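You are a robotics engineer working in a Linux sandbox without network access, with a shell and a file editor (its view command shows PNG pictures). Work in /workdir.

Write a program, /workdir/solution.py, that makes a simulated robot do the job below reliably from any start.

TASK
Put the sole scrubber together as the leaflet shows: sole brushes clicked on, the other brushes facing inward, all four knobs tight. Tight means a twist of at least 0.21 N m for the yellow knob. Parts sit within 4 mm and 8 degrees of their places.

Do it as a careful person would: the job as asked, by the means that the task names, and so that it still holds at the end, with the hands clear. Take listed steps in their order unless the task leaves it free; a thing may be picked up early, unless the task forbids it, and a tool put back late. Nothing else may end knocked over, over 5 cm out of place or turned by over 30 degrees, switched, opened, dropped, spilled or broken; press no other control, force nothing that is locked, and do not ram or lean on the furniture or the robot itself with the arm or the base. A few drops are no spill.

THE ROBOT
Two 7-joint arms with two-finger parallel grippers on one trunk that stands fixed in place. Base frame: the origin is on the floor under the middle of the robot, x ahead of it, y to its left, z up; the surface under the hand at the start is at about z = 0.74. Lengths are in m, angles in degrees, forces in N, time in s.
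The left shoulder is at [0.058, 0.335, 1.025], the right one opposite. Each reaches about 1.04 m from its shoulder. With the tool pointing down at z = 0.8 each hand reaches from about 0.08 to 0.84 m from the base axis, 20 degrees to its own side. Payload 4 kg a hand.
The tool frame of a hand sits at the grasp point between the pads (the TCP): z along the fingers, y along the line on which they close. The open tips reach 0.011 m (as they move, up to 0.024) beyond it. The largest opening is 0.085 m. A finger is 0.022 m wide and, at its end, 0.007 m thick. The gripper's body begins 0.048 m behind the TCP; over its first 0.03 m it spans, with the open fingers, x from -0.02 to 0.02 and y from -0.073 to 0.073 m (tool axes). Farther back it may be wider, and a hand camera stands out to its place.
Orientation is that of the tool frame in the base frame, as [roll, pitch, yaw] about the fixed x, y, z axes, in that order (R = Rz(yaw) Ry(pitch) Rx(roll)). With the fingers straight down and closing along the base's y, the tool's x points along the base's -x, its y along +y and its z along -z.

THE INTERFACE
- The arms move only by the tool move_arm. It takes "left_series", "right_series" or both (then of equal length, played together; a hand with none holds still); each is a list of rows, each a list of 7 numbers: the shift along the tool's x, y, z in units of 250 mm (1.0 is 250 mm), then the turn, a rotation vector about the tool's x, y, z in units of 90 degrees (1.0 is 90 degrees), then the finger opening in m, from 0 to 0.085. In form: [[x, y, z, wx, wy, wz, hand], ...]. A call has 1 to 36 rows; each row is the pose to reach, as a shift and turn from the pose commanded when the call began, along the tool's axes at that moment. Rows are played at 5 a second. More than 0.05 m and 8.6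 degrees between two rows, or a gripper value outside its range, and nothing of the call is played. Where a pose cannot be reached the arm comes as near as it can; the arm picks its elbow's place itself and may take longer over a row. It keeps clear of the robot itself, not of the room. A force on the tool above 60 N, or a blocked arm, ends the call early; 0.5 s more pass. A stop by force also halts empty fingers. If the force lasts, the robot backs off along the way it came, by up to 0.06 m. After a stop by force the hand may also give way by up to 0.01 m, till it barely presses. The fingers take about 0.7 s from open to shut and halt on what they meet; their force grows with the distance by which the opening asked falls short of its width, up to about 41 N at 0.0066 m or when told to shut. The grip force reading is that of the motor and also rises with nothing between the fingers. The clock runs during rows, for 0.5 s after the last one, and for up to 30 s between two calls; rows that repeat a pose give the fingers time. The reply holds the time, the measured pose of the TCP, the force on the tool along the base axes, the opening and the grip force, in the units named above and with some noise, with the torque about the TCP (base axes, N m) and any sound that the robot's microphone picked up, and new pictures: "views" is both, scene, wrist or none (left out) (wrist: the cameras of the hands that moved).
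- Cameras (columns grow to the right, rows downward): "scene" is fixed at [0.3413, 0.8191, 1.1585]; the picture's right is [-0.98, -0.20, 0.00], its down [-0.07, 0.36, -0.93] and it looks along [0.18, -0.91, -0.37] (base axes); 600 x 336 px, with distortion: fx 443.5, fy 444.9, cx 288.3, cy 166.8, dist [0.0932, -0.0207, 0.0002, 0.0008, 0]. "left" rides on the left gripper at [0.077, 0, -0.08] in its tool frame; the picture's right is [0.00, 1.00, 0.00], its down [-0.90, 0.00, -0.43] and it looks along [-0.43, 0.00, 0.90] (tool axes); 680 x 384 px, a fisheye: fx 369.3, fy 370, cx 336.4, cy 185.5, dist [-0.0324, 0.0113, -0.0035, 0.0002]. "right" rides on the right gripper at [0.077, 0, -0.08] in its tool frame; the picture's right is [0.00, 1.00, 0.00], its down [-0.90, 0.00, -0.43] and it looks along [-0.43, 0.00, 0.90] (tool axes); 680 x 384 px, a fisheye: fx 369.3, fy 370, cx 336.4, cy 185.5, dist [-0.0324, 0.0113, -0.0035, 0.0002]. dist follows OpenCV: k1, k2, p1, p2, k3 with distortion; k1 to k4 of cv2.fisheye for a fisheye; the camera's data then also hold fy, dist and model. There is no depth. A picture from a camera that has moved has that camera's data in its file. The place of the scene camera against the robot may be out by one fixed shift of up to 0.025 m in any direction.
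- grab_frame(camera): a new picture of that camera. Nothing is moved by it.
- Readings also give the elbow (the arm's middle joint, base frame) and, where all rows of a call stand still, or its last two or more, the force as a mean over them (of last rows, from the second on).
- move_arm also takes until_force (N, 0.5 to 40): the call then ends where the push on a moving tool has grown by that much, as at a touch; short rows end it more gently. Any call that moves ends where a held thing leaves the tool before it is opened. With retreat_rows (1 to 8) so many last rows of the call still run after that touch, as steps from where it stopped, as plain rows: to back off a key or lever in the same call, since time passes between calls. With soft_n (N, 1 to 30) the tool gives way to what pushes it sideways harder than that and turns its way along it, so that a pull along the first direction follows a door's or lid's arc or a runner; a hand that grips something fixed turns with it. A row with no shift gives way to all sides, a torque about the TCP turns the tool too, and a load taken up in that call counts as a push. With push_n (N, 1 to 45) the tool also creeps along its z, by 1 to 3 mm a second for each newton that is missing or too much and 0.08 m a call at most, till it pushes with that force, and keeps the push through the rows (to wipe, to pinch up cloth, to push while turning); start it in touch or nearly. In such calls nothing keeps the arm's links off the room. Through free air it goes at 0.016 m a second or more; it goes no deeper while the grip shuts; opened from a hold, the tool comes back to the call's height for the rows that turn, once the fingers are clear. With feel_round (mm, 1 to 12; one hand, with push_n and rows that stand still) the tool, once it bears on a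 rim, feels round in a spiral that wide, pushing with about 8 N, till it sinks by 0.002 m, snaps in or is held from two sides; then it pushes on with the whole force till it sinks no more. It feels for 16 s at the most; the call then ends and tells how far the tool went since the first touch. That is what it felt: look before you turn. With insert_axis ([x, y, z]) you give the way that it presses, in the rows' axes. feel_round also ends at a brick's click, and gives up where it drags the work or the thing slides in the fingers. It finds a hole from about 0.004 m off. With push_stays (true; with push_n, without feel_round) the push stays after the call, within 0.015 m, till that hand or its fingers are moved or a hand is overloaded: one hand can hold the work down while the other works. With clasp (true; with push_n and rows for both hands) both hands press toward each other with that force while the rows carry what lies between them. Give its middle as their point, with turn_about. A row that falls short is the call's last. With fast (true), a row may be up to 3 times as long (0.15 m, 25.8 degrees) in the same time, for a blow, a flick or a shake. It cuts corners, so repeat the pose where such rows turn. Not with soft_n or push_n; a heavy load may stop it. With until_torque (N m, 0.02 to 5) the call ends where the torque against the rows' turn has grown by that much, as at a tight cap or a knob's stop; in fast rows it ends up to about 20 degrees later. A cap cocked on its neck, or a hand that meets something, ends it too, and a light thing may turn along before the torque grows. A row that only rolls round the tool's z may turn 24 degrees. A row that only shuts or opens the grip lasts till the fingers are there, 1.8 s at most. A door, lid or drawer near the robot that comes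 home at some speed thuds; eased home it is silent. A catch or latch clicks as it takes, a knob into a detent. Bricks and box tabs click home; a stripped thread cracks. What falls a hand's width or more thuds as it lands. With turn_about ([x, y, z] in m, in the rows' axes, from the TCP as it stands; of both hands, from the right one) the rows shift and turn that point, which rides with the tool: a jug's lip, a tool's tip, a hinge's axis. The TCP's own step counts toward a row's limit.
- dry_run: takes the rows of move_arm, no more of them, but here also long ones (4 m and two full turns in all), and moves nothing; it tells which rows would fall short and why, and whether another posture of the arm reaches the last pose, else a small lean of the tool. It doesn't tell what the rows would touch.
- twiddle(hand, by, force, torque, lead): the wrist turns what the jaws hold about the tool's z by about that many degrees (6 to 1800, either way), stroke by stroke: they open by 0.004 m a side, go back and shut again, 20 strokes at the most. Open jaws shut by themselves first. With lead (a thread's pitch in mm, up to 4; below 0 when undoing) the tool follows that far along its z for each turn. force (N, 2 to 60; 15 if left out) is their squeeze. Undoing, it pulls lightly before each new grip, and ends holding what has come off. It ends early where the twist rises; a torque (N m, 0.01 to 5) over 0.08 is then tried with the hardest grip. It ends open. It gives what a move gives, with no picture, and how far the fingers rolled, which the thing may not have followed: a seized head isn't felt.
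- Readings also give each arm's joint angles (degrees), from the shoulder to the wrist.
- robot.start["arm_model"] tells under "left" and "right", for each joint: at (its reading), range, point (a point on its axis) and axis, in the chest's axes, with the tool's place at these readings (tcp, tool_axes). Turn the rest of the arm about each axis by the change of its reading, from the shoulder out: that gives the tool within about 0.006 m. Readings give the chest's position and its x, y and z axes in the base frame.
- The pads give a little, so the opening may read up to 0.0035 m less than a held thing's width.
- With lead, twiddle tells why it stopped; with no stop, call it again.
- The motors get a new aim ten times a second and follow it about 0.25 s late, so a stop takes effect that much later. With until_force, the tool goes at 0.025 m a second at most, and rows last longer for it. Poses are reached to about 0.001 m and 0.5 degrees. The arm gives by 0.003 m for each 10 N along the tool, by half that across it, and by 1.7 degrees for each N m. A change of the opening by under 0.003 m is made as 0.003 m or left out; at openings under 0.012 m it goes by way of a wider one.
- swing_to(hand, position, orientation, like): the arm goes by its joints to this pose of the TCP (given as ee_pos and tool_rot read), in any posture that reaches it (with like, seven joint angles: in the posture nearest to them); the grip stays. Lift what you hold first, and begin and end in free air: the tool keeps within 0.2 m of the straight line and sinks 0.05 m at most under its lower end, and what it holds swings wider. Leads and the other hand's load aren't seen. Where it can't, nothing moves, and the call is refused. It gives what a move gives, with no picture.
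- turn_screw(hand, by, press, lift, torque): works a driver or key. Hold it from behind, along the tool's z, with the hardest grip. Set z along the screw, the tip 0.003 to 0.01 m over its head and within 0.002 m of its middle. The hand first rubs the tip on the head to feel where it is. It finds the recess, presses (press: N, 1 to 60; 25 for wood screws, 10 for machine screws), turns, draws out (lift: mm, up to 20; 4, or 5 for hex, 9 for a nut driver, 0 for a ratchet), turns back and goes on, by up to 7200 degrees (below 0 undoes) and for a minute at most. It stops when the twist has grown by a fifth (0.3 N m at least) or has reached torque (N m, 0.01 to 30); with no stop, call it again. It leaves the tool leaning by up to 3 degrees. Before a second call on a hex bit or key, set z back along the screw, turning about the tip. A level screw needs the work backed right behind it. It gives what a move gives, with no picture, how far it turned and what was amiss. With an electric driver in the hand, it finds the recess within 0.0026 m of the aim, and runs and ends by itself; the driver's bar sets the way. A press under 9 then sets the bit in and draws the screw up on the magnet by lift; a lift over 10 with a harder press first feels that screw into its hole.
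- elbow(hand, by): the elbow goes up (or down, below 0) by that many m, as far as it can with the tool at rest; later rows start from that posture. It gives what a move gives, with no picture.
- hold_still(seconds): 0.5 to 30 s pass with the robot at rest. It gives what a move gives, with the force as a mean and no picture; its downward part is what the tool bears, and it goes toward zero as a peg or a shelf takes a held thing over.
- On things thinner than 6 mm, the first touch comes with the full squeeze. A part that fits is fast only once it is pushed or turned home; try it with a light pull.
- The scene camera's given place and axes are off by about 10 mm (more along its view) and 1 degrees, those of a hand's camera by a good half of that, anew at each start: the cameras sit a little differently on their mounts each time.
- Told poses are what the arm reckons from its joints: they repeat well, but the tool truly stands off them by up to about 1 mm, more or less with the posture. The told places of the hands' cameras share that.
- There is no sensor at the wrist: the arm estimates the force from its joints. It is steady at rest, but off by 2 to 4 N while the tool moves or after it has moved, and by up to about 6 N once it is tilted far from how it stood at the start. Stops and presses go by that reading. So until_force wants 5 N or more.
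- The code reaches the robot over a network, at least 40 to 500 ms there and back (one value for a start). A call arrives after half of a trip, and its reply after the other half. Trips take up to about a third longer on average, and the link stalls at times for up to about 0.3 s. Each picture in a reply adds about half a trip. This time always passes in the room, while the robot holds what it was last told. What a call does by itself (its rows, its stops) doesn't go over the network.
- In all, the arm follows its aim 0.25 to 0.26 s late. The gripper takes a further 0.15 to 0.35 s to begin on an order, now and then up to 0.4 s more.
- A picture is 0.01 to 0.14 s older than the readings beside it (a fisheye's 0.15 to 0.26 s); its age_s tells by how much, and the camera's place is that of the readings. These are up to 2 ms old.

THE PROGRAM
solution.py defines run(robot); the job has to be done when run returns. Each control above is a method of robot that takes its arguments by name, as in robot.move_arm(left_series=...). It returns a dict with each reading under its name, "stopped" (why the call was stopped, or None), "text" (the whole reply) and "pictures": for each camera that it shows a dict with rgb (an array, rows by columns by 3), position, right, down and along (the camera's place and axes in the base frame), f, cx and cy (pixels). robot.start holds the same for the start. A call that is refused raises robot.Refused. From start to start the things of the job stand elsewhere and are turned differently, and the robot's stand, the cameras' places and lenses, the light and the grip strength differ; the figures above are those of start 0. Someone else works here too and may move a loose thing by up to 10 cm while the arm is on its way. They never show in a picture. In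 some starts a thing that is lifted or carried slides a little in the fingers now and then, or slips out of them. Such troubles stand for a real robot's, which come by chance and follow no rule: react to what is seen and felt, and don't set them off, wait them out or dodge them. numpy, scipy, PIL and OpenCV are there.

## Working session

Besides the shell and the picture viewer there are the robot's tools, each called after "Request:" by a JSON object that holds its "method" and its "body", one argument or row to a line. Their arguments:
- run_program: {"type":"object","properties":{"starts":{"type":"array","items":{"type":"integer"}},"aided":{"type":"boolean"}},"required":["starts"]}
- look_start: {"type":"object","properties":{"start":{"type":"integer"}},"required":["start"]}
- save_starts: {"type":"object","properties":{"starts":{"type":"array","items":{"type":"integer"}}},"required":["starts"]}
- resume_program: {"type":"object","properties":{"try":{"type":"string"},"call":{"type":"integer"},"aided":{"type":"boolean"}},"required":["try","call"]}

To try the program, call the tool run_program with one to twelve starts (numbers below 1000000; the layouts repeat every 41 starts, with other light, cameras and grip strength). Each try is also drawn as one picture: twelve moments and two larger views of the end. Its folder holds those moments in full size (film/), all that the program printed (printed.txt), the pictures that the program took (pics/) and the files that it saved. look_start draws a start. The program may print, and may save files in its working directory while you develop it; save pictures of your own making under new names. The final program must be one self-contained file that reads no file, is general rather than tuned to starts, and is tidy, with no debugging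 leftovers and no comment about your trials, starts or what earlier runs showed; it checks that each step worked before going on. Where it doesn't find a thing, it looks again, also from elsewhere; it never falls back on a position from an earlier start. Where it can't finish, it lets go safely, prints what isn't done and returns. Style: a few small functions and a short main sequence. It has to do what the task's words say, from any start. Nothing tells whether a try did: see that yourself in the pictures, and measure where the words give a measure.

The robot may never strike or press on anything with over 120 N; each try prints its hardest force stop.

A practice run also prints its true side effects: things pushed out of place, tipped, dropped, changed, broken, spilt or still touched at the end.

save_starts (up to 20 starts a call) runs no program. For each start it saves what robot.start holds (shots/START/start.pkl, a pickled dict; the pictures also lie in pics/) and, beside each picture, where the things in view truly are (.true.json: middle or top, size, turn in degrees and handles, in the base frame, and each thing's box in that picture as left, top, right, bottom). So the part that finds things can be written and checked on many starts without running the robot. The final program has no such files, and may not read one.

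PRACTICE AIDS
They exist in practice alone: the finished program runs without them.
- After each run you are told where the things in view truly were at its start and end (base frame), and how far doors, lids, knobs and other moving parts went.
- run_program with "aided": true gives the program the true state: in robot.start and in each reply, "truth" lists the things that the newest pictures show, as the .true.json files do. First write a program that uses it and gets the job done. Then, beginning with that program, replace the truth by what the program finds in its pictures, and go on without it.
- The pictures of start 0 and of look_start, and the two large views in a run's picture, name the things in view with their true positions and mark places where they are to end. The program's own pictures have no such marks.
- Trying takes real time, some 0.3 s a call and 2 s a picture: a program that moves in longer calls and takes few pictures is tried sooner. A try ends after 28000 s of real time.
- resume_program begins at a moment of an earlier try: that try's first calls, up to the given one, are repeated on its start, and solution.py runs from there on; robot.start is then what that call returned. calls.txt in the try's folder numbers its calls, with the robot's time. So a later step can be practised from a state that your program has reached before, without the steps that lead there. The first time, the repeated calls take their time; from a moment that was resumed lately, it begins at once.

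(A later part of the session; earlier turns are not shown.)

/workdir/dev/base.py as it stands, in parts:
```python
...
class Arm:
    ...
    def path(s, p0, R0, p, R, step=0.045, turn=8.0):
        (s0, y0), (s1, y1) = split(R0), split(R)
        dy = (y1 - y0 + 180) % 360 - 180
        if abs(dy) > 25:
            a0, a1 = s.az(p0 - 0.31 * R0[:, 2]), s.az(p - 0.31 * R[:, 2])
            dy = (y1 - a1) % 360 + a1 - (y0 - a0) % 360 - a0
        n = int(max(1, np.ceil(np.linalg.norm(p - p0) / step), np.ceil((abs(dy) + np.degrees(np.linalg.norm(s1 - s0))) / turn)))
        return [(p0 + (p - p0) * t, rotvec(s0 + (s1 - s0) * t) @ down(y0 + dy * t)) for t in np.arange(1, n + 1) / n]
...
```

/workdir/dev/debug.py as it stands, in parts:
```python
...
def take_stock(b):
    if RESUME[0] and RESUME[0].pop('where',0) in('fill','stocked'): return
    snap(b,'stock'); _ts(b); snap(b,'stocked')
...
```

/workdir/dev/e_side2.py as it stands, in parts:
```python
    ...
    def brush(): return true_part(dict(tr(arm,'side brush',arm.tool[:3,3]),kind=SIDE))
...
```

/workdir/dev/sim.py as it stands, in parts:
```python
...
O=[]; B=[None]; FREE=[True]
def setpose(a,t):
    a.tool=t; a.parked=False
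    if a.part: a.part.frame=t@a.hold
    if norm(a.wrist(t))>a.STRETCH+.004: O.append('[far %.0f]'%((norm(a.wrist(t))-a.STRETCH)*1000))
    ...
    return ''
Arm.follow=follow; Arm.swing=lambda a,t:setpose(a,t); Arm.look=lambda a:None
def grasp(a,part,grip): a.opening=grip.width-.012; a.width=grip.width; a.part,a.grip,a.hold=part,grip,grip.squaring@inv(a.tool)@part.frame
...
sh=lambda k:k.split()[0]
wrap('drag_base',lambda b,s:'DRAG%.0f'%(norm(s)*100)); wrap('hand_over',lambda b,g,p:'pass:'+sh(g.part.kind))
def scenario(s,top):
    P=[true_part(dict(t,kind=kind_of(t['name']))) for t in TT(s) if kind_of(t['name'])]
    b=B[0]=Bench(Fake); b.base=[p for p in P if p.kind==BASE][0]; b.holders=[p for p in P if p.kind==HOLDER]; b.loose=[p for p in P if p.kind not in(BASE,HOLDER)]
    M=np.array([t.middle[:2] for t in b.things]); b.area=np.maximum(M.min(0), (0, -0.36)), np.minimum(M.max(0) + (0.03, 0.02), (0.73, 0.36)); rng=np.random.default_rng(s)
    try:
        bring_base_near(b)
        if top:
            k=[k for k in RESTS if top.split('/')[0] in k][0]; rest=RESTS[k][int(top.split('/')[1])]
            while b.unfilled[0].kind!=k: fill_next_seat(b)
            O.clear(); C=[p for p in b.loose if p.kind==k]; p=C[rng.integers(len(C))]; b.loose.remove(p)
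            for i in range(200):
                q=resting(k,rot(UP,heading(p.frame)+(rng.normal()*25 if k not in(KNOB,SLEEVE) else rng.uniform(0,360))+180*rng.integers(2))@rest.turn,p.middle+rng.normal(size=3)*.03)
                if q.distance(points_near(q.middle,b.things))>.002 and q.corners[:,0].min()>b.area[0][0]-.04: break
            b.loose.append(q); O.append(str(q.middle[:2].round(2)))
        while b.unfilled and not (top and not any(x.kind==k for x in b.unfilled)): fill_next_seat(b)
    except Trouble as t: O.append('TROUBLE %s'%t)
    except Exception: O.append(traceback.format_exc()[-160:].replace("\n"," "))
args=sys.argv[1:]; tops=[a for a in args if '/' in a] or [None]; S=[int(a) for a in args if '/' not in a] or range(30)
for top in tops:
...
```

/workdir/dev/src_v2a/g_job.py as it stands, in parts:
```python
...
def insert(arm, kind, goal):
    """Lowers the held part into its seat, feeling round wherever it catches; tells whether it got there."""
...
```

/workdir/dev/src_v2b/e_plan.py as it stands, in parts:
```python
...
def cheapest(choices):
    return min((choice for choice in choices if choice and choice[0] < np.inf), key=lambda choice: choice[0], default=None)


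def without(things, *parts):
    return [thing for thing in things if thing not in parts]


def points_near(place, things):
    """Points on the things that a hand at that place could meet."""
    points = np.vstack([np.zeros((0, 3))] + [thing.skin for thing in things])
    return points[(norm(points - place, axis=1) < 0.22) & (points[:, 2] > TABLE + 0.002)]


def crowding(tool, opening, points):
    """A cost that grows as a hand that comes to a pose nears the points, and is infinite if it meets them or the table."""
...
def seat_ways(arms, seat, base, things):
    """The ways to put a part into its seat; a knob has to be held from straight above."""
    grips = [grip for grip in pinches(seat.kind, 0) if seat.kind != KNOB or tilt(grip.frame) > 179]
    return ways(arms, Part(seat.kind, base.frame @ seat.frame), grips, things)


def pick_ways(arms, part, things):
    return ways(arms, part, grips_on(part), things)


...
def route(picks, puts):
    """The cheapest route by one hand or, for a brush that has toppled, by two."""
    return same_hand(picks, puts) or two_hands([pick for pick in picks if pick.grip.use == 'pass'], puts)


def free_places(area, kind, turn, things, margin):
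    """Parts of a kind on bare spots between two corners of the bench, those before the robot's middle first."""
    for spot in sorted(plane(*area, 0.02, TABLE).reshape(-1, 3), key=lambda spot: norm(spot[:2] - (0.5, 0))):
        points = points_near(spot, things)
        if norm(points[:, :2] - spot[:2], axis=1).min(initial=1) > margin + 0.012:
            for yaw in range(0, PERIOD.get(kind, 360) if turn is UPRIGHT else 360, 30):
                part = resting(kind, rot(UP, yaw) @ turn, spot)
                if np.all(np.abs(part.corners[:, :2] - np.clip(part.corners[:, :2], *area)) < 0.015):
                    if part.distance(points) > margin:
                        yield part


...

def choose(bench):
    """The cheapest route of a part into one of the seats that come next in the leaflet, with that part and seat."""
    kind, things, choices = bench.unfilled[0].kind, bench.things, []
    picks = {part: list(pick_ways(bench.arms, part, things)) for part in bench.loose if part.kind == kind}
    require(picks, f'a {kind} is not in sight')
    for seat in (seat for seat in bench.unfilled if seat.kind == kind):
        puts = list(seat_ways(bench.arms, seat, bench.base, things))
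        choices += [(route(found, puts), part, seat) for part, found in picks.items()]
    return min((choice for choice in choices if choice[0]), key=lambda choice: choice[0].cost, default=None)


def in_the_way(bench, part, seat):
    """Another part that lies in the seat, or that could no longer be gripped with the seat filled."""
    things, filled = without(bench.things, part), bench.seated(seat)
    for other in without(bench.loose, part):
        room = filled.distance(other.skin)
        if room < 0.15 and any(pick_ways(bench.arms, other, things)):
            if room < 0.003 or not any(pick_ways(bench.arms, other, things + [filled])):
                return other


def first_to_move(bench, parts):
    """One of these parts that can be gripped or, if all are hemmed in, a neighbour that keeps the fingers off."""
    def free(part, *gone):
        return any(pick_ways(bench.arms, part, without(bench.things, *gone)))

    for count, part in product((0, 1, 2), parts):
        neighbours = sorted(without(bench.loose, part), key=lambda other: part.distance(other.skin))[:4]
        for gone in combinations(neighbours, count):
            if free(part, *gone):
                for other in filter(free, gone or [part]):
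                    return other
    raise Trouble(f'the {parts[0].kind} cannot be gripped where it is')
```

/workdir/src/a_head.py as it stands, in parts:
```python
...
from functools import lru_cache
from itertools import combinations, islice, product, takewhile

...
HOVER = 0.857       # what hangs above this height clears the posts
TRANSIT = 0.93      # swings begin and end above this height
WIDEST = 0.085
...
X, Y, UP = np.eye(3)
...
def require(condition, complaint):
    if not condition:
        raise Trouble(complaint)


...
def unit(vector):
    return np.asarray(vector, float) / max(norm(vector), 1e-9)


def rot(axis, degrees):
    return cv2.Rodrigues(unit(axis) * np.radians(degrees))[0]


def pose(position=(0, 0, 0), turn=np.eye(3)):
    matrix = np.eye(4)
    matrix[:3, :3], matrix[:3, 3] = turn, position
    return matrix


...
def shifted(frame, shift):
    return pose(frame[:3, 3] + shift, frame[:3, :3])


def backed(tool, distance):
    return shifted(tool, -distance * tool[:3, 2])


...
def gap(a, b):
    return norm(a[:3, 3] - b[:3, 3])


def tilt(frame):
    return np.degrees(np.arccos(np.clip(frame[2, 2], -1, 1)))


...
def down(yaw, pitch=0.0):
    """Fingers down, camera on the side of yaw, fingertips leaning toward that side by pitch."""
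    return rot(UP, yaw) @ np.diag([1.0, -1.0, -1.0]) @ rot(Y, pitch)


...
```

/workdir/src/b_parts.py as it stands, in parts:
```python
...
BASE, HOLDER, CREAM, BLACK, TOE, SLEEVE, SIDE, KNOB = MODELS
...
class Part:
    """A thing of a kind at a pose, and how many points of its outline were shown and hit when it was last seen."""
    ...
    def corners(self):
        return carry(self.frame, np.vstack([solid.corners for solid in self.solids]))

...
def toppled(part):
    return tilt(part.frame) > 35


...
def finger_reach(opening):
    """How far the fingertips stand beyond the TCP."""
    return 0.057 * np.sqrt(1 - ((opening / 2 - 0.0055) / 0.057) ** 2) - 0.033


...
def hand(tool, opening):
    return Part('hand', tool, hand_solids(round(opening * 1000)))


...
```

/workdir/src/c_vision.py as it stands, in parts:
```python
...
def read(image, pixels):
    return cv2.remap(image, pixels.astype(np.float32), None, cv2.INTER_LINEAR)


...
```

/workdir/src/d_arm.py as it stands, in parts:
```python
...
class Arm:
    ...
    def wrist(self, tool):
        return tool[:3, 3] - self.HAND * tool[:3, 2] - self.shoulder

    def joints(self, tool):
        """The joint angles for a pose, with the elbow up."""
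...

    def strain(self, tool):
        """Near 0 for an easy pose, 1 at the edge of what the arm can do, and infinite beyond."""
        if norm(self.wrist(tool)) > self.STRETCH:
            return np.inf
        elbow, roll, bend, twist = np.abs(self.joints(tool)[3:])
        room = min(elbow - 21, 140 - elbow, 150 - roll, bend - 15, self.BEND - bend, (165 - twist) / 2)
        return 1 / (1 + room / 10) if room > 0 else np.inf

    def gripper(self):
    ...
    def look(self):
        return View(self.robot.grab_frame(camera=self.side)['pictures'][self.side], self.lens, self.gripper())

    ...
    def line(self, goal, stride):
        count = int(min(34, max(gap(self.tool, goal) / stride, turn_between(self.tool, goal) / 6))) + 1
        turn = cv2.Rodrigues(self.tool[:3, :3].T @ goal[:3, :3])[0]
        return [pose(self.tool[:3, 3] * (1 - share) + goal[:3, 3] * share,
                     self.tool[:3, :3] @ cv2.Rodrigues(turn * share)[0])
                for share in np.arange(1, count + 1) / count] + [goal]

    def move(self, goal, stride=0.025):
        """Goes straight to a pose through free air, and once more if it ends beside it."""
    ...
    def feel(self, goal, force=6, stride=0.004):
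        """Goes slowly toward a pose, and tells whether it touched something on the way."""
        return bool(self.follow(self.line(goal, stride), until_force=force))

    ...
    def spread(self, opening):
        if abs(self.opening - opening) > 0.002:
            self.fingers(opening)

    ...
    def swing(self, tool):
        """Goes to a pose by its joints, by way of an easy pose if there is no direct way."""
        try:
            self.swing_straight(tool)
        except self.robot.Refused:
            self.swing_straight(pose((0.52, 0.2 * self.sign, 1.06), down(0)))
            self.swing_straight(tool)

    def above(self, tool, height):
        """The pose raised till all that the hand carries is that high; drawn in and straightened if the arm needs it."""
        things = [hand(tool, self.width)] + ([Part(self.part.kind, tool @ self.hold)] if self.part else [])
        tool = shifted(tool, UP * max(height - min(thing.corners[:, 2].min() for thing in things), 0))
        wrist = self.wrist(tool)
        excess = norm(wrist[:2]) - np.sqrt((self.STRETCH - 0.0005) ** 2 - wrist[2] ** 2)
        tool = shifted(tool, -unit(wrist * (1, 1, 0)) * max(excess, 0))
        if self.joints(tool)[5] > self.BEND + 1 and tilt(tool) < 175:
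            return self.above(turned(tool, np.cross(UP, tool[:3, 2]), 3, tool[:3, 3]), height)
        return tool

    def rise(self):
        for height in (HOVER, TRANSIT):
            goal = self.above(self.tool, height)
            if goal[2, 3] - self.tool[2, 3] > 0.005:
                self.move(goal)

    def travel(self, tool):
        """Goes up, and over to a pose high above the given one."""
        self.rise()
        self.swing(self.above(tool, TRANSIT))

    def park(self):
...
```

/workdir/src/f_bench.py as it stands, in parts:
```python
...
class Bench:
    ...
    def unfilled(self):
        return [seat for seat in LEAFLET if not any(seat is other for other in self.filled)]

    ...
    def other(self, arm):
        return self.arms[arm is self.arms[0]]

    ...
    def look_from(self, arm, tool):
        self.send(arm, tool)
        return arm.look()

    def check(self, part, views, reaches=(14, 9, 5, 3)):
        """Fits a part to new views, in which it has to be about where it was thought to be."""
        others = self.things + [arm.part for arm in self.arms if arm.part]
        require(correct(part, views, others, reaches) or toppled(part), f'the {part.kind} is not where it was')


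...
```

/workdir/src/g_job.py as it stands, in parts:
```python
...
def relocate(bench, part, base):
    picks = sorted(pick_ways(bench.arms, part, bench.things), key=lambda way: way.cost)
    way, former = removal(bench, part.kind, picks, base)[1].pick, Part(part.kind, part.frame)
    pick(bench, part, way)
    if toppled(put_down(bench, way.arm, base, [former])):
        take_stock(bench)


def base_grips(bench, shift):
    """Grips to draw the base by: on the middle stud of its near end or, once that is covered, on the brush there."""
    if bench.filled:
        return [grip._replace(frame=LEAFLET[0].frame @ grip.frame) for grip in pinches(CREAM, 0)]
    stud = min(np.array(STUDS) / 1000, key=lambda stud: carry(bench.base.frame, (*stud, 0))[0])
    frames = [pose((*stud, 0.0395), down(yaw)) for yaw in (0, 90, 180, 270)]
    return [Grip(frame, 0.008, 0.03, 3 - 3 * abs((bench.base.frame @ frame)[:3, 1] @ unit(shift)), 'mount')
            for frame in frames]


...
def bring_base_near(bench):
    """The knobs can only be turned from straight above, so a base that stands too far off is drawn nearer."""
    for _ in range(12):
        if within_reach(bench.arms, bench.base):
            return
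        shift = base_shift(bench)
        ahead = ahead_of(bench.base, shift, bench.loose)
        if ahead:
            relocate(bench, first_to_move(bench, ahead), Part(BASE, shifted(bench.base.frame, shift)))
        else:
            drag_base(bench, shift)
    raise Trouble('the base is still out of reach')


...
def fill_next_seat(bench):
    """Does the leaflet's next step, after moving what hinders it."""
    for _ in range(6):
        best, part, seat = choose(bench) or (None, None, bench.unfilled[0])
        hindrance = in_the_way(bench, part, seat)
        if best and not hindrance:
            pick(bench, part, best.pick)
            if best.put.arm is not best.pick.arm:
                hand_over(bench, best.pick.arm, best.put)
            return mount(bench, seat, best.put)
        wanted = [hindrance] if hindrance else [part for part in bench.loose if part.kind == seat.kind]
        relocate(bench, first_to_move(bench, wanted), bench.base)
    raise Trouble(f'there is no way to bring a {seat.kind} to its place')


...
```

```bash
cd /workdir; cat src/c_vision.py
```

```text
# ---------------------------------------------------------------- seeing

class Lens:
    """What is learnt about a hand camera: how it sits on its mount, and its colour cast."""

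    def __init__(self):
        self.offset, self.white = np.zeros(6), None


class View:
    """One picture of a hand camera, as maps of how much each pixel shows each colour."""

    def __init__(self, picture, lens, gripper):
        self.picture, self.lens = picture, lens
        self.told = np.array([picture['right'], picture['down'], picture['along']], float).T
        self.free = np.ones(picture['rgb'].shape[:2], np.float32)
        for solid in gripper.solids[:7]:
            shadow = self.pixels(carry(gripper.frame, solid.skin))
            cv2.fillConvexPoly(self.free, cv2.convexHull(shadow.astype(np.int32)), 0)
        self.free = cv2.erode(self.free, np.ones((5, 5) if lens.offset.any() else (25, 25)))
        self.colours = self.sort_colours()

    @property
    def centre(self):
        return self.picture['position'] + self.told @ self.lens.offset[:3]

    @property
    def axes(self):
        return self.told @ cv2.Rodrigues(self.lens.offset[3:])[0]

    def pixels(self, points):
        local, picture = (points - self.centre) @ self.axes, self.picture
        radius = np.hypot(local[..., 0], local[..., 1]) + 1e-9
        angle = np.minimum(np.arctan2(radius, local[..., 2]), 1.5)
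        scale = angle * np.polyval([*picture['dist'][::-1], 1], angle * angle) / radius
        return local[..., :2] * scale[..., None] * (picture['f'], picture['fy']) + (picture['cx'], picture['cy'])

    def table_colour(self, logs):
        pixels = self.pixels(plane((0.42, -0.3), (0.8, 0.24), 0.005, TABLE))
        seen = read(logs, pixels)[read(self.free, pixels) == 1]
        return np.median(seen[seen.min(1) >= np.percentile(seen.min(1), 60)], 0)

    def sort_colours(self):
        logs = np.log(cv2.GaussianBlur(self.picture['rgb'].astype(np.float32) + 10, (0, 0), 0.7))
        if self.lens.white is None:
            self.lens.white = self.table_colour(logs)
        logs -= self.lens.white
        light, red, blue = logs.mean(2), logs[..., 0] - logs[..., 1], logs[..., 2] - logs[..., 1]
        tint = np.hypot(red, blue)
        pale, hole = ramp(tint, 0.22, 0.12) * ramp(light, -0.5, -0.2), dark_spots(np.exp(light))
        rim = 1 - cv2.dilate(hole, np.ones((3, 3)))
        ground = cv2.morphologyEx(blur(light, 1), cv2.MORPH_OPEN, cv2.getStructuringElement(cv2.MORPH_ELLIPSE, (45, 45)))
        return {
            'green': ramp(-red, 0.06, 0.24) * ramp(-blue, -0.02, 0.06),
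            'yellow': ramp(-blue, 0.1, 0.65) * ramp(cv2.erode(blue, np.ones((5, 5))), -0.5, -0.6),
            'wood': ramp(-blue, 0.08, 0.26) * ramp(red, 0.02, 0.12) * ramp(red, 0.5, 0.38) * ramp(blue, -0.68, -0.55),
            'red': ramp(red + blue, 0.08, 0.35) * ramp(red, 0.08, 0.25),
            'blue': ramp(blue, 0.14, 0.34) * ramp(light, -0.3, -0.6),
            'black': ramp(np.exp(light), 0.6, 0.3) * ramp(tint, 0.22, 0.12),
            'cream': ramp(blur(red - blue, 1), 0.04, 0.12) * ramp(tint, 0.32, 0.24) * ramp(light, 0.15, 0.0),
            'bore': hole * ramp(blur(pale * rim, 2) / (blur(rim, 2) + 1e-6), 0.3, 0.6),
            'shine': ramp(light - ground, 0.08, 0.28) * ramp(light, -0.15, 0.05) * ramp(tint, 0.16, 0.1),
            'rough': ramp(blur(np.abs(light - blur(light, 1.5)), 1.5), 0.015, 0.045),
            'hole': hole,
            'pale': pale,
        }


def read(image, pixels):
    return cv2.remap(image, pixels.astype(np.float32), None, cv2.INTER_LINEAR)


def blur(image, sigma):
    return cv2.GaussianBlur(image, (0, 0), sigma)


def plane(low, high, cell, height):
    """A level grid of points; rows run along x, columns along y."""
    axes = [np.arange(low[i], high[i], cell) for i in (0, 1)]
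    return np.stack(np.meshgrid(*axes, height, indexing='ij'), -1)[:, :, 0]


def dark_spots(grey):
    """How much each pixel belongs to a small round patch that is darker than what surrounds it."""
    spots = np.zeros_like(grey)
    for size in (17, 45):
        dark = ramp(grey / cv2.morphologyEx(grey, cv2.MORPH_CLOSE, np.ones((size, size))), 0.85, 0.5)
        _, labels, boxes, _ = cv2.connectedComponentsWithStats((dark > 0.5).astype(np.uint8))
        longest = boxes[:, 2:4].max(1)
        compact = (longest < size) & (boxes[:, 4] > 0.3 * longest ** 2)
        spots = np.maximum(spots, dark * cv2.dilate(compact[labels].astype(np.uint8), np.ones((5, 5))))
    return spots


def hidden(eye, points, part, solid, others):
    """Which points of a solid other solids hide from the eye, or merge with by having its colour."""
    blocks = [(other, block) for other in {part, *others} for block in other.solids
              if not block.facing and not (other is part and (block is solid or not block.colour))]
    if not blocks:
        return np.zeros(len(points), bool)
    axes = np.array([other.frame[:3, :3] for other, _ in blocks])
    middles = np.array([carry(other.frame, block.middle) for other, block in blocks])
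    halves = np.array([block.half * (1 if len(block.corners) == 8 else (0.85, 0.85, 1)) for _, block in blocks]) - 3e-4
    start, rays = (eye - middles)[:, None] @ axes, (points - eye) @ axes + 1e-9
    near, far = (-halves[:, None] - start) / rays, (halves[:, None] - start) / rays
    enter, leave = np.minimum(near, far).max(2), np.maximum(near, far).min(2)
    alike = np.array([[block.colour == solid.colour] for _, block in blocks])
    return ((enter < leave) & (leave > 0) & ((enter < 0.995) | alike)).any(0)


def outline(view, part, solid, others):
    """Points of the solid's outline that the view shows, with their pixels and outward directions."""
    corners = carry(part.frame, solid.corners)
    local = (corners - view.centre) @ view.axes
    if local[:, 2].min() < 0.01 or (solid.facing and unit(view.centre - corners[0]) @ part.frame[:3, 2] * solid.facing < 0.3):
        return [], [], []
    hull = corners[cv2.convexHull((local[:, :2] / local[:, 2:]).astype(np.float32), returnPoints=False).ravel()]
    sides = np.roll(hull, -1, 0) - hull
    counts = np.ceil(norm(sides, axis=1) / 0.004 + 1e-6).astype(int)
    along = np.repeat(sides, counts, 0)
    points = np.repeat(hull, counts, 0) + along * np.concatenate([(np.arange(n) + 0.5) / n for n in counts])[:, None]
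    pixels = view.pixels(points)
    outward = (view.pixels(points + along * 0.01) - pixels)[:, ::-1] * (1, -1)
    outward /= norm(outward, axis=1)[:, None] + 1e-9
    shown = read(view.free, pixels[:, None] + outward[:, None] * [[-3], [3]]).min(1) == 1
    if shown.any():
        shown[shown] = ~hidden(view.centre, points[shown], part, solid, others)
    return points[shown], pixels[shown], outward[shown]


def edge_misses(view, part, others, reach):
    """Outline points, their outward directions, and how many pixels farther out the colour really ends."""
    found = [(np.zeros((0, 3)), np.zeros((0, 2)), np.zeros(0))]
    steps = np.arange(-reach - 2, reach + 2.25, 0.5)
    places = steps[4:-4] + 0.25
    for solid in part.solids:
        points, pixels, outward = outline(view, part, solid, others) if solid.colour else ([], [], [])
        if len(points):
            soft = 2.5 if solid.colour == 'shine' else 1
            total = np.cumsum(read(view.colours[solid.colour], pixels[:, None] + outward[:, None] * steps[:, None] * soft), 1)
            drop = (2 * total[:, 4:-4] - total[:, :-8] - total[:, 8:]) / 4
            best = np.argmax(drop - 0.2 * np.abs(places) / reach, 1)
            near = np.maximum(drop, 0) ** 4 * (np.abs(places - places[best, None]) < 1.6) + 1e-12
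            misses = (near * places).sum(1) / near.sum(1) + 0.5
            found.append((points, outward / soft, np.where(drop.max(1) > 0.35, misses, np.nan)))
    return [np.concatenate(column) for column in zip(*found)]


def fit(parts, views, others=(), reaches=(10, 7, 4, 3), lens=None, freedom=ON_TABLE):
    """Moves the parts, and the lens if one is given, till their outlines lie on the edges in the views."""
    ends = 6 + freedom.shape[1] * np.arange(len(parts) + 1)
    stiffness = np.diag([1e5] * 3 + [100] * 3)
    for reach in reaches:
        normal, pull = np.zeros((ends[-1], ends[-1])), np.zeros(ends[-1])
        normal[:6, :6] = stiffness / 10
        for part, first, last in zip(parts, ends, ends[1:]):
            normal[first:last, first:last] = freedom.T @ stiffness @ freedom
            middle, part.hits, part.shown = part.middle, 0, 0
            for view in views:
                points, outward, misses = edge_misses(view, part, others, reach)
                part.hits += np.sum(np.abs(misses) < max(2, 0.4 / norm(view.centre - middle)))
                part.shown += len(misses)
                points, outward, misses = (column[np.isfinite(misses)] for column in (points, outward, misses))
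                nudged = view.pixels(points + np.eye(3)[:, None] * 1e-4) - view.pixels(points)
                slope = (nudged * outward).sum(2).T / 1e-4
                rows = np.zeros((len(points), ends[-1]))
                rows[:, first:last] = np.c_[slope, np.cross(points - middle, slope)] @ freedom
                if lens:
                    rows[:, :6] = -np.c_[slope @ view.told, np.cross(points - view.centre, slope) @ view.axes]
                telling = norm(slope @ freedom[:3], axis=1) > 0.35 * norm(slope, axis=1)
                weighted = rows.T * telling / (1 + (misses / (reach / 3)) ** 2)
                normal += weighted @ rows
                pull += weighted @ misses
        step = np.linalg.solve(normal, pull)
        for part, first, last in zip(parts, ends, ends[1:]):
            twist = freedom @ step[first:last]
            part.frame = shifted(turned(part.frame, twist[3:], np.degrees(norm(twist[3:])), part.middle), twist[:3])
        if lens:
            lens.offset = lens.offset + step[:6]


def correct(part, views, others, reaches, freedom=ON_TABLE):
    """Fits a part to the views, but keeps its old pose and says so if the newest view speaks against the fit."""
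    before = part.frame
    fit([part], views, others, reaches, freedom=freedom)
    fit([part], views[-1:], others, (3,), freedom=NO_WAY)
    if part.match < 0.45 or part.shown < 8:
        part.frame = before
    return part.match >= 0.45 or part.shown < 8


def top_map(views, colour, grid):
    """How much of a colour the views show at the points of a grid; views from above count most."""
    total = weights = 0
    for view in views:
        pixels, rays = view.pixels(grid), view.centre - grid
        weight = (read(view.free, pixels) == 1) * (rays[..., 2] / norm(rays, axis=2)) ** 4
        total, weights = total + weight * read(view.colours[colour], pixels), weights + weight
    return (total / (weights + 1e-6)).astype(np.float32)


def paint(image, points, corner, cell):
    """Marks the convex area that the points span on a map seen from above."""
    cells = np.round((points[:, :2] - corner)[:, ::-1] / cell * 16).astype(np.int32)
    return cv2.fillConvexPoly(image, cv2.convexHull(cells), 1, shift=4)


def stencil(part, colour, cell):
    """Weights for a top map: plus on the part's solids of that colour, minus on a band round them."""
    size = int(np.abs(part.corners[:, :2]).max() / cell) + 6
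    inside = np.zeros((2 * size + 1, 2 * size + 1), np.uint8)
    for solid in part.solids:
        if solid.colour == colour:
            paint(inside, carry(part.frame, solid.corners), -size * cell, cell)
    band = cv2.dilate(inside, np.ones((9, 9))) - cv2.dilate(inside, np.ones((3, 3)))
    return (inside / inside.sum() - band / band.sum()).astype(np.float32)


def islands(top, longest):
    """A top map without the patches that are longer than so many cells."""
    _, labels, boxes, _ = cv2.connectedComponentsWithStats((top > 0.55).astype(np.uint8))
    return top * cv2.dilate((boxes[:, 2:4].max(1) < longest)[labels].astype(np.uint8), np.ones((3, 3)))


Patch = namedtuple('Patch', 'floor low high')      # a level place to search: its height and two corners
WHOLE_BENCH = Patch(TABLE, np.array([0.32, -0.54]), np.array([0.92, 0.54]))


def sightings(kind, rest, views, patch):
    """Rough poses of parts of a kind that rest like that on a patch, the likeliest first."""
    cell = {BASE: 0.005, SLEEVE: 0.0015}.get(kind, 0.0025)
    model = resting(kind, rest.turn, floor=patch.floor)
    telling = [model.solids[number] for number in rest.telling]
    grid = plane(patch.low, patch.high, cell, carry(model.frame, telling[-1].middle)[2])
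    maps = {solid.colour: top_map(views, solid.colour, grid) for solid in telling}
    if 'shine' in maps:
        maps['shine'] = islands(maps['shine'], 0.052 / cell)
    period = PERIOD.get(kind, 360) if abs(rest.turn[2, 2]) > 0.99 else 180 if kind == SLEEVE else 360
    yaws = np.arange(0, period, 30 if period == 30 else 10)
    scores = np.array([np.min([cv2.filter2D(top, -1, stencil(resting(kind, rot(UP, yaw) @ rest.turn), colour, cell),
                                            borderType=cv2.BORDER_CONSTANT) for colour, top in maps.items()], 0)
                       for yaw in yaws])
    while scores.max() > (0.45 if 'shine' in maps else 0.15):
        turn, row, column = np.unravel_index(scores.argmax(), scores.shape)
        yield resting(kind, rot(UP, yaws[turn]) @ rest.turn, grid[row, column], patch.floor)
        alike = np.abs((yaws - yaws[turn] + 180) % 360 - 180) < (55 if period == 360 else 361)
        room = int(0.02 / cell)
        scores[alike, max(row - room, 0):row + room + 1, max(column - room, 0):column + room + 1] = 0


def bristle_colour(brush, views):
    """How far the views have their colour where a brush's bristles should show; that tells its head from its foot."""
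    bristles, seen = brush.solids[1], [np.zeros(20)]
    points = carry(brush.frame, bristles.skin)
    for view in views:
        pixels = view.pixels(points)[None]
        shown = (read(view.free, pixels)[0] == 1) & ~hidden(view.centre, points, brush, bristles, [])
        seen.append(read(view.colours[bristles.colour], pixels)[0, shown])
    return np.concatenate(seen).mean()


def grain(sole, views):
    """From -1 to 1, how far the views are rough on a sole brush's bristles and smooth on its plate."""
    scores = []
    for solid, sign in zip(sole.solids, (-1, 1)):
        spine = carry(sole.frame, solid.middle + Y * np.linspace(-0.06, 0.06, 25)[:, None])
        if spine[12, 2] > sole.middle[2] - 0.004:
            scores.append(sign * (2 * top_map(views, 'rough', spine[None] + UP * 0.008).mean() - 1))
    return np.mean(scores)


def propped(part):
    """Whether a part leans or lies on something, instead of resting on a floor."""
    nearest = max(rest.turn[2] @ part.frame[2, :3] for rest in RESTS[part.kind])
    return nearest < np.cos(np.radians(7)) or np.abs(part.corners[:, 2].min() - FLOORS).min() > 0.005


def merit(part, views):
    """How well a fitted part explains the views."""
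    score = (part.hits - 70 * propped(part)) / (part.shown + 10)
    if part.solids is FALLEN_SLEEVE:
        return score - 0.12
    if part.kind in (TOE, SIDE):
        return score * (1 + bristle_colour(part, views))
    if part.kind in (CREAM, BLACK):
        return score + 0.3 * (grain(part, views) if toppled(part) else min(grain(part, views), 0) + 0.5)
    return score


def likeliest(tried, views, known):
    """The best of some fitted parts; if none fits well, they are also tried leaning or lying on something."""
    ranked = sorted(tried, key=lambda part: -merit(part, views))
    loosened = [Part(part.kind, part.frame) for part in ranked[:10] if ranked[0].match < 0.8]
    for part in loosened:
        fit([part], views, known, (20, 14, 10, 7, 4, 3, 3), freedom=ANY_WAY)
    loosened = [part for part in loosened if propped(part) and part.corners[:, 2].min() > TABLE - 0.005]
    return max(ranked[:1] + loosened, key=lambda part: merit(part, views), default=None)


def find(kind, count, views, known, rests, patches):
    """Up to so many parts of a kind, in any of these rests and patches, that the views show besides the known ones."""
    def new(part):
        alike = [other for other in known + found if MODELS[other.kind][0].colour == MODELS[kind][0].colour]
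        return all(other.distance(part.middle) > 0.004 for other in alike)

    tried, found = [], []
    for rest, patch in product(rests if count else [], patches):
        fresh = filter(new, islice(sightings(kind, rest, views, patch), 80))
        tried += islice(fresh, count + 4 if kind != TOE and abs(rest.turn[2, 2]) > 0.99 else 4 * count + 4)
    while len(found) < count:
        for part in tried:
            if not found or norm(part.middle - found[-1].middle) < 0.1:
                fit([part], views, known + found)
        best = likeliest(list(filter(new, tried)), views, known + found)
        if not best or not new(best) or merit(best, views) < 0.5:
            break
        found.append(best)
        tried = list(filter(new, tried))
    return found


def calibrate(lens, views, rough):
    """Learns how a lens sits from its views of the base, and returns the base; each quarter turn is tried."""
    trials = []
    for turn in (0, 90, 180, 270):
        base, lens.offset = Part(BASE, rough.frame @ pose(turn=rot(UP, turn))), np.zeros(6)
        fit([base], views, reaches=(24, 14))
        fit([base], views, reaches=(20, 14, 10, 7, 4, 3), lens=lens)
        trials.append((base, lens.offset))
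    base, lens.offset = max(trials, key=lambda trial: trial[0].match)
    return base
```

```bash
cd /workdir; cat dev/truth.py | head -30; python3 - <<'E'
import sys,collections; sys.path.insert(0,'dev')
from truth import things as TT
import numpy as np
D=collections.defaultdict(list)
for s in range(30):
    for t in TT(s): D[t['name']].append(t)
for n,L in D.items():
    C=np.array([t['centre'] for t in L]); 
    print(n,len(L),C.min(0).round(2),C.max(0).round(2),L[0].get('size'))
E
```

```text
import json,glob
def things(s):
    out=[]
    for c in ('scene','right','left'):
        for t in json.load(open(f'/workdir/shots/{s}/pics/000_{c}.true.json'))['things']:
            if not any(o['name']==t['name'] and o['centre']==t['centre'] for o in out): out.append(t)
    return out
if __name__=='__main__':
    for name in ('scrubber base','red toe brush'):
        print(name)
        for s in range(30):
            for t in things(s):
                if t['name']==name: print(s,t['centre'],t['size'],t['yaw'],t['tilt'],t['foot_top_z'],{k:v for k,v in t.items() if k not in('name','centre','size','yaw','tilt','foot_top_z','box')})
    import numpy as np,collections
    D=collections.defaultdict(list)
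    for s in range(30):
        for t in things(s): D[t['name']].append(t['centre']+[t.get('tilt',-1)])
    for k,v in D.items():
        v=np.array(v); print(k,len(v),v.min(0),v.max(0))
scrubber base 30 [ 0.56 -0.12  0.79] [0.74 0.07 0.79] [0.225, 0.22, 0.104]
red toe brush 30 [ 0.39 -0.04  0.76] [0.6  0.35 0.79] [0.09, 0.032, 0.085]
blue side brush 60 [ 0.5  -0.45  0.76] [ 0.82 -0.11  0.76] [0.05, 0.148, 0.04]
spacer sleeve 120 [ 0.37 -0.38  0.76] [0.83 0.32 0.76] [0.021, 0.02, 0.039]
black sole brush 60 [ 0.61 -0.09  0.76] [0.8  0.31 0.76] [0.028, 0.15, 0.036]
cream sole brush 30 [0.62 0.17 0.76] [0.81 0.37 0.76] [0.028, 0.15, 0.036]
yellow knob 120 [ 0.37 -0.36  0.75] [0.8  0.39 0.75] [0.033, 0.029, 0.02]
red tape gun 17 [0.55 0.32 0.77] [0.65 0.47 0.77] [0.307, 0.125, 0.058]
lace spool 8 [ 0.54 -0.54  0.75] [ 0.64 -0.49  0.75] [0.044, 0.042, 0.024]
brown carton right bottom flap 1 [0.56 0.67 0.74] [0.56 0.67 0.74] None
```

View /workdir/start0/pics/000_scene.png

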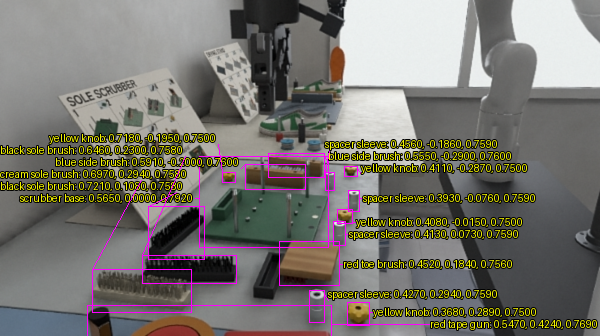

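```bash
cd /workdir; rm -rf dev/src_v3; cp -r src dev/src_v3; python3 - <<'E'
import re
def sub(f,a,b):
    s=open(f).read(); assert s.count(a)==1,(f,a,s.count(a)); open(f,'w').write(s.replace(a,b))
sub('src/a_head.py','from itertools import combinations, islice, product, takewhile','from itertools import islice, permutations, product, takewhile')
f='src/d_arm.py'
sub(f,'''    def strain(self, tool):
        """Near 0 for an easy pose, 1 at the edge of what the arm can do, and infinite beyond."""
        if norm(self.wrist(tool)) > self.STRETCH:
            return np.inf
        elbow, roll, bend, twist = np.abs(self.joints(tool)[3:])
        room = min(elbow - 21, 140 - elbow, 150 - roll, bend - 15, self.BEND - bend, (165 - twist) / 2)
        return 1 / (1 + room / 10) if room > 0 else np.inf
''','''    def leeway(self, tool):
        """How many degrees the joints have to spare at a pose."""
        elbow, roll, bend, twist = np.abs(self.joints(tool)[3:])
        return min(elbow - 21, 140 - elbow, 150 - roll, bend - 15, self.BEND - bend, (165 - twist) / 2)

    def strain(self, tool):
        """Near 0 for an easy pose, 1 at the edge of what the arm can do, and infinite beyond."""
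        room = self.leeway(tool) if norm(self.wrist(tool)) < self.STRETCH else 0
        return 1 / (1 + room / 10) if room > 0 else np.inf
''')
sub(f,'''    def above(self, tool, height):
        """The pose raised till all that the hand carries is that high; drawn in and straightened if the arm needs it."""
        things = [hand(tool, self.width)] + ([Part(self.part.kind, tool @ self.hold)] if self.part else [])
        tool = shifted(tool, UP * max(height - min(thing.corners[:, 2].min() for thing in things), 0))
''','''    def lowest(self, tool):
        """The height of the lowest point of the hand, and of what it carries, at a pose."""
        things = [hand(tool, self.width)] + ([Part(self.part.kind, tool @ self.hold)] if self.part else [])
        return min(thing.corners[:, 2].min() for thing in things)

    def above(self, tool, height):
        """The pose raised till all that the hand carries is that high; drawn in and straightened if the arm needs it."""
        tool = shifted(tool, UP * max(height - self.lowest(tool), 0))
''')
sub(f,'''    def rise(self):
        for height in (HOVER, TRANSIT):
            goal = self.above(self.tool, height)
            if goal[2, 3] - self.tool[2, 3] > 0.005:
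                self.move(goal)

    def travel(self, tool):
        """Goes up, and over to a pose high above the given one."""
        self.rise()
        self.swing(self.above(tool, TRANSIT))
''','''    def rise(self, height=HOVER):
        goal = self.above(self.tool, height)
        if goal[2, 3] - self.tool[2, 3] > 0.003:
            self.move(goal)

    def travel(self, tool):
        """Goes up and over to above a pose. A part is carried gently and no higher than need be, if the joints allow it."""
        self.rise()
        goal = self.above(tool, HOVER)
        if self.part and all(self.leeway(step) > -2 and self.lowest(step) > HOVER - 0.006 for step in self.line(goal, 0.025)):
            self.move(goal)
        else:
            self.rise(TRANSIT)
            self.swing(self.above(tool, TRANSIT))
''')
f='src/e_plan.py'
sub(f,'''def free_places(area''','''def overhang(part, area):
    """How far a part stands out of the patch between two corners."""
    return np.abs(part.corners[:, :2] - np.clip(part.corners[:, :2], *area)).max()


def free_places(area''')
sub(f,'''                if np.all(np.abs(part.corners[:, :2] - np.clip(part.corners[:, :2], *area)) < 0.015):
                    if part.distance(points) > margin:
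                        yield part
''','''                if overhang(part, area) < 0.015 and part.distance(points) > margin:
                    yield part
''')
s=open(f).read(); i=s.index('def choose(bench)'); j=s.index('def in_the_way'); k=s.index('def first_to_move')
s=s[:i]+'''def choose(bench):
    """A route, part and seat for the leaflet's next step, out of the pairing of parts and seats that is cheapest in all."""
    kind, things = bench.unfilled[0].kind, bench.things
    picks = {part: list(pick_ways(bench.arms, part, things)) for part in bench.loose if part.kind == kind}
    require(picks, f'a {kind} is not in sight')
    puts = [(seat, list(seat_ways(bench.arms, seat, bench.base, things))) for seat in bench.unfilled if seat.kind == kind]
    table = [[(route(found, fitting), part, seat) for seat, fitting in puts] for part, found in picks.items()]
    pairings = [[row[column] for row, column in zip(table, order) if row[column][0]]
                for order in permutations(range(len(puts)), len(picks))]
    best = min(pairings, key=lambda pairing: (-len(pairing), sum(choice[0].cost for choice in pairing)))
    return min(best, key=lambda choice: choice[0].cost, default=None)


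'''+s[j:k]+'''def neighbours(bench, part):
    """The loose parts next to a part; a toe brush that stands is best left alone."""
    others = [other for other in without(bench.loose, part) if other.kind != TOE or toppled(other)]
    return sorted(others, key=lambda other: part.distance(other.skin))[:3]


def first_to_move(bench, parts):
    """One of these parts that can be gripped or, if all are hemmed in, the first of the neighbours that have to go."""
    for count, part in product((0, 1, 2), parts):
        for gone in permutations(neighbours(bench, part), count):
            order = [*gone, part]
            if all(any(pick_ways(bench.arms, thing, without(bench.things, *order[:turn]))) for turn, thing in enumerate(order)):
                return order[0]


def slides(bench, part):
    """The shifts by which a part could slide without running into anything: along or across it, if it is a brush."""
    points = points_near(part.middle, without(bench.things, part))
    room, level = min(part.distance(points), 0.004) - 0.002, min(part.frame[:3, :2].T, key=lambda axis: abs(axis[2]))
    for turn in range(0, 360, 30 if part.kind in (KNOB, SLEEVE) else 90):
        for length in (0.015, 0.03, 0.045, 0.06, 0.075):
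            shift = rot(UP, turn) @ unit(level * (1, 1, 0)) * length
            moved = Part(part.kind, shifted(part.frame, shift))
            if moved.distance(points) < room or overhang(moved, bench.area) > max(overhang(part, bench.area), 0.015):
                break
            yield shift


def shove_ways(bench, part, shift):
    """The ways for the shut fingers to come down behind a part and push it by a shift: cost, arm, first and last pose."""
    ahead, others = unit(shift), points_near(part.middle, without(bench.things, part))
    rear = part.middle - ahead * ((part.middle - part.corners) @ ahead).max()
    bearing, points = np.degrees(np.arctan2(ahead[1], ahead[0])), np.r_[others, part.skin]
    for yaw, pitch, distance, height in product((0, 90, 180, 270), (0, 20, -20), (0.016, 0.028), (0.005, 0.017)):
        tips = pose([*(rear - ahead * distance)[:2], part.corners[:, 2].min() + height], down(bearing + yaw, pitch))
        first = backed(tips, finger_reach(0))
        last = shifted(first, shift + ahead * (distance - 0.01))
        for arm in bench.arms:
            cost = arm.strain(shifted(first, UP * 0.11)) + arm.strain(first) + arm.strain(last) + abs(pitch) / 10 + 50 * height
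            if cost < np.inf:
                path = [shifted(first, (last - first)[:3, 3] * share) for share in (0.25, 0.5, 0.75, 1)]
                yield cost + crowding(first, 0, points) + max(crowding(tool, 0, others) for tool in path), arm, first, last


def best_shove(bench, parts):
    """A push on one of these parts, or on a neighbour, that leaves the most room for the fingers round one of them."""
    choices = []
    for pushed in {*parts, *(other for part in parts for other in neighbours(bench, part)[:1])}:
        for shift in slides(bench, pushed):
            way, moved = cheapest(shove_ways(bench, pushed, shift)), Part(pushed.kind, shifted(pushed.frame, shift))
            things = without(bench.things, pushed) + [moved]
            wanted = [moved if part is pushed else part for part in parts if way]
            after = cheapest(pick for part in wanted for pick in pick_ways(bench.arms, part, things))
            choices.append(after and (way[0] + after.cost - 10 * norm(shift), pushed, *way[1:]))
    require(cheapest(choices), f'the {parts[0].kind} cannot be gripped where it is')
    return cheapest(choices)[1:]


'''
open(f,'w').write(s)
f='src/g_job.py'
sub(f,'''def base_grips(''','''def shove(bench, part, arm, first, last):
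    """Pushes a part along with the shut fingers, and looks where it has got to."""
    before = part.middle
    arm.spread(0.03)
    bench.check(part, [bench.look_from(arm, first)])
    first, last = (shifted(tool, part.middle - before) for tool in (first, last))
    arm.spread(0)
    arm.move(arm.above(first, HOVER))
    arm.move(backed(first, 0.05))
    arm.feel(first)
    if gap(arm.tool, first) < 0.005:
        arm.feel(last, 12)
        arm.feel(shifted(arm.tool, unit((first - last)[:3, 3]) * 0.004))
    arm.move(backed(arm.tool, 0.05), 0.01)
    arm.rise()
    take_stock(bench)


def make_room(bench, parts, base):
    """Moves one of these parts elsewhere, or else what keeps the fingers off it."""
    part = first_to_move(bench, parts)
    if part:
        relocate(bench, part, base)
    else:
        shove(bench, *best_shove(bench, parts))


def base_grips(''')
sub(f,"relocate(bench, first_to_move(bench, ahead), Part(BASE, shifted(bench.base.frame, shift)))","make_room(bench, ahead, Part(BASE, shifted(bench.base.frame, shift)))")
sub(f,'''        wanted = [hindrance] if hindrance else [part for part in bench.loose if part.kind == seat.kind]
        relocate(bench, first_to_move(bench, wanted), bench.base)
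''','''        make_room(bench, [hindrance] if hindrance else [part for part in bench.loose if part.kind == seat.kind], bench.base)
''')
E
cat dev/lib.py; grep -n "rise()" src/*.py
```

```text
import glob,pickle,time,sys
exec(''.join(open(f).read() for f in sorted(glob.glob('/workdir/src/[a-y]_*.py'))))
exec(open('/workdir/dev/common.py').read())
def load(f):
    D=pickle.load(open(f,'rb')); L={s:Lens() for s in('left','right')}; V=[]; T=[]
    for d in D:
        v=View(d,L[d['side']],hand(pose(d['p'],Rotation.from_euler('xyz',d['rpy'],degrees=True).as_matrix()),d.get('opening',0.085))); v.side=d['side']; v.tag=d['tag']; V.append(v)
        for t in d['truth']:
            k=kind_of(t['name'])
            if k and not any(o['kind']==k and np.linalg.norm(np.array(o['centre'])-t['centre'])<.01 for o in T): T.append(dict(t,kind=k))
    return V,L,T
src/d_arm.py:138:        self.rise()
src/g_job.py:36:    arm.rise()
src/g_job.py:104:    arm.rise()
src/g_job.py:132:    arm.rise()
src/g_job.py:168:    arm.rise()
src/g_job.py:257:    arm.rise()
src/g_job.py:325:        arm.rise()
```

```bash
cd /workdir; python3 - <<'E'
def sub(f,a,b):
    s=open(f).read(); assert s.count(a)==1,(f,a,s.count(a)); open(f,'w').write(s.replace(a,b))
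sub('src/a_head.py','TRANSIT = 0.93 ','CARRY = 0.87        # parts are carried over the bench at this height\nTRANSIT = 0.93 ')
f='src/d_arm.py'
sub(f,'def rise(self, height=HOVER)','def rise(self, height=CARRY)')
sub(f,'''goal = self.above(tool, HOVER)
        if self.part and all(self.leeway(step) > -2 and self.lowest(step) > HOVER - 0.006 for''','''goal = self.above(tool, CARRY)
        if self.part and all(self.leeway(step) > -2 and self.lowest(step) > HOVER + 0.005 for''')
sub('src/g_job.py','''    arm.rise()
    bench.check(base, [arm.look()], (30''','''    arm.rise(TRANSIT)
    bench.check(base, [arm.look()], (30''')
f='dev/sim.py'
sub(f,"Arm.follow=follow; Arm.swing=lambda a,t:setpose(a,t);","def swing(a,t):\n    if a.part: O.append('SWING:'+sh(a.part.kind))\n    setpose(a,t)\nArm.follow=follow; Arm.swing=swing;")
sub(f,"def scenario(s,top):","""def shove(bench,part,arm,first,last):
    d=(last-first)[:3,3]; O.append('SHOVE:%s(%.0f,p%.0f)'%(sh(part.kind),norm(d)*1000,180-tilt(first))); part.frame=shifted(part.frame,d-unit(d)*.008)
def scenario(s,top):""")
sub(f,"                if q.distance(points_near(q.middle,b.things))>.002 and","                if 0.0<q.distance(points_near(q.middle,b.things))<TIGHT and")
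sub(f,"for i in range(200):","for i in range(3000):")
sub(f,"args=sys.argv[1:];","import os; TIGHT=float(os.environ.get('TIGHT',1))\nargs=sys.argv[1:];")
E
nproc; (for g in "0 1 2 3 4 5 6 7" "8 9 10 11 12 13 14" "15 16 17 18 19 20 21 22" "23 24 25 26 27 28 29"; do OMP_NUM_THREADS=1 timeout 550 python3 dev/sim.py $g > /tmp/sim_${g%% *}.txt 2>&1 & done; wait); cat /tmp/sim_0.txt /tmp/sim_8.txt /tmp/sim_15.txt /tmp/sim_23.txt | cut -c1-220
```

```text
2
 0 pass:toe SWING:side 15s
 1 DRAG5 pass:toe 18s
 2 pass:toe SWING:toe 11s
 3 move:black(t0,p30) pass:toe 16s
 4 DRAG1 pass:toe 13s
 5 DRAG2 move:black(t0,p20) 24s
 6 move:knob(t0,p20) 15s
 7 DRAG3 pass:toe 9s
 8 SWING:side 12s
 9 pass:toe SWING:toe 14s
 10 move:sleeve(t0,p0) move:sleeve(t0,p0) move:sleeve(t0,p0) move:knob(t0,p0) DRAG8 pass:toe SWING:side 38s
 11 DRAG4 move:side(t0,p0) 20s
 12 move:knob(t0,p0) DRAG2 16s
 13 pass:toe 12s
 14 move:sleeve(t0,p0) move:knob(t0,p0) DRAG4 pass:toe 14s
 15 DRAG4 pass:toe 14s
 16 pass:toe 15s
 17 11s
 18 pass:toe move:side(t0,p0) 14s
 19 SWING:knob 9s
 20 13s
 21 move:black(t0,p20) 22s
 22 15s
 23 move:knob(t0,p0) DRAG4 move:sleeve(t0,p30) move:toe(t0,p20) SWING:toe move:side(t0,p0) SWING:side 33s
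 24 pass:toe SWING:side 15s
 25 13s
 26 DRAG1 SWING:sleeve 12s
 27 DRAG3 pass:toe 14s
 28 SWING:side 15s
 29 pass:toe move:side(t0,p10) SWING:side move:knob(t0,p10) 15s
```

```bash
cd /workdir; python3 - <<'E'
s=open('dev/sim.py').read()
s=s.replace("    if a.part: O.append('SWING:'+sh(a.part.kind))","""    if a.part:
        L=a.line(t,.025); J=np.array([a.joints(p)[3:] for p in L]); i=np.argmin([a.leeway(p) for p in L])
        O.append('SWING:%s %s>%s>%s'%(sh(a.part.kind),*[J[k].round().astype(int).tolist() for k in(0,i,-1)]) if os.environ.get('WHY') else 'SWING:'+sh(a.part.kind))""")
open('dev/sim.py','w').write(s)
E
(for g in "0 2 8 19" "26 28 24 10"; do WHY=1 OMP_NUM_THREADS=1 timeout 550 python3 dev/sim.py $g > /tmp/sim_${g%% *}.txt 2>&1 & done; wait); cat /tmp/sim_0.txt /tmp/sim_26.txt | cut -c1-220
```

```text
 0 pass:toe SWING:side [71, 0, 73, -27]>[71, 0, 73, -178]>[70, 0, 73, 151] 8s
 2 pass:toe SWING:toe [82, 2, 66, 55]>[110, -34, 20, 176]>[106, -69, 39, -109] 8s
 8 SWING:side [56, 0, 80, -33]>[54, 0, 81, -180]>[53, 0, 82, 144] 6s
 19 SWING:knob [43, 0, 86, 90]>[45, 0, 85, 179]>[34, 0, 91, -72] 6s
 26 DRAG1 SWING:sleeve [84, 0, 69, 81]>[55, 0, 82, -179]>[22, 0, 98, -114] 7s
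 28 SWING:side [64, 0, 76, -27]>[62, 0, 77, 179]>[61, 0, 77, 155] 7s
 24 pass:toe SWING:side [48, 0, 84, -21]>[64, 0, 76, 178]>[66, 0, 75, 159] 7s
 10 move:sleeve(t0,p0) move:sleeve(t0,p0) move:sleeve(t0,p0) move:knob(t0,p0) DRAG8 pass:toe SWING:side [24, 0, 96, -24]>[46, 0, 85, 178]>[48, 0, 84, 153] 18s
```

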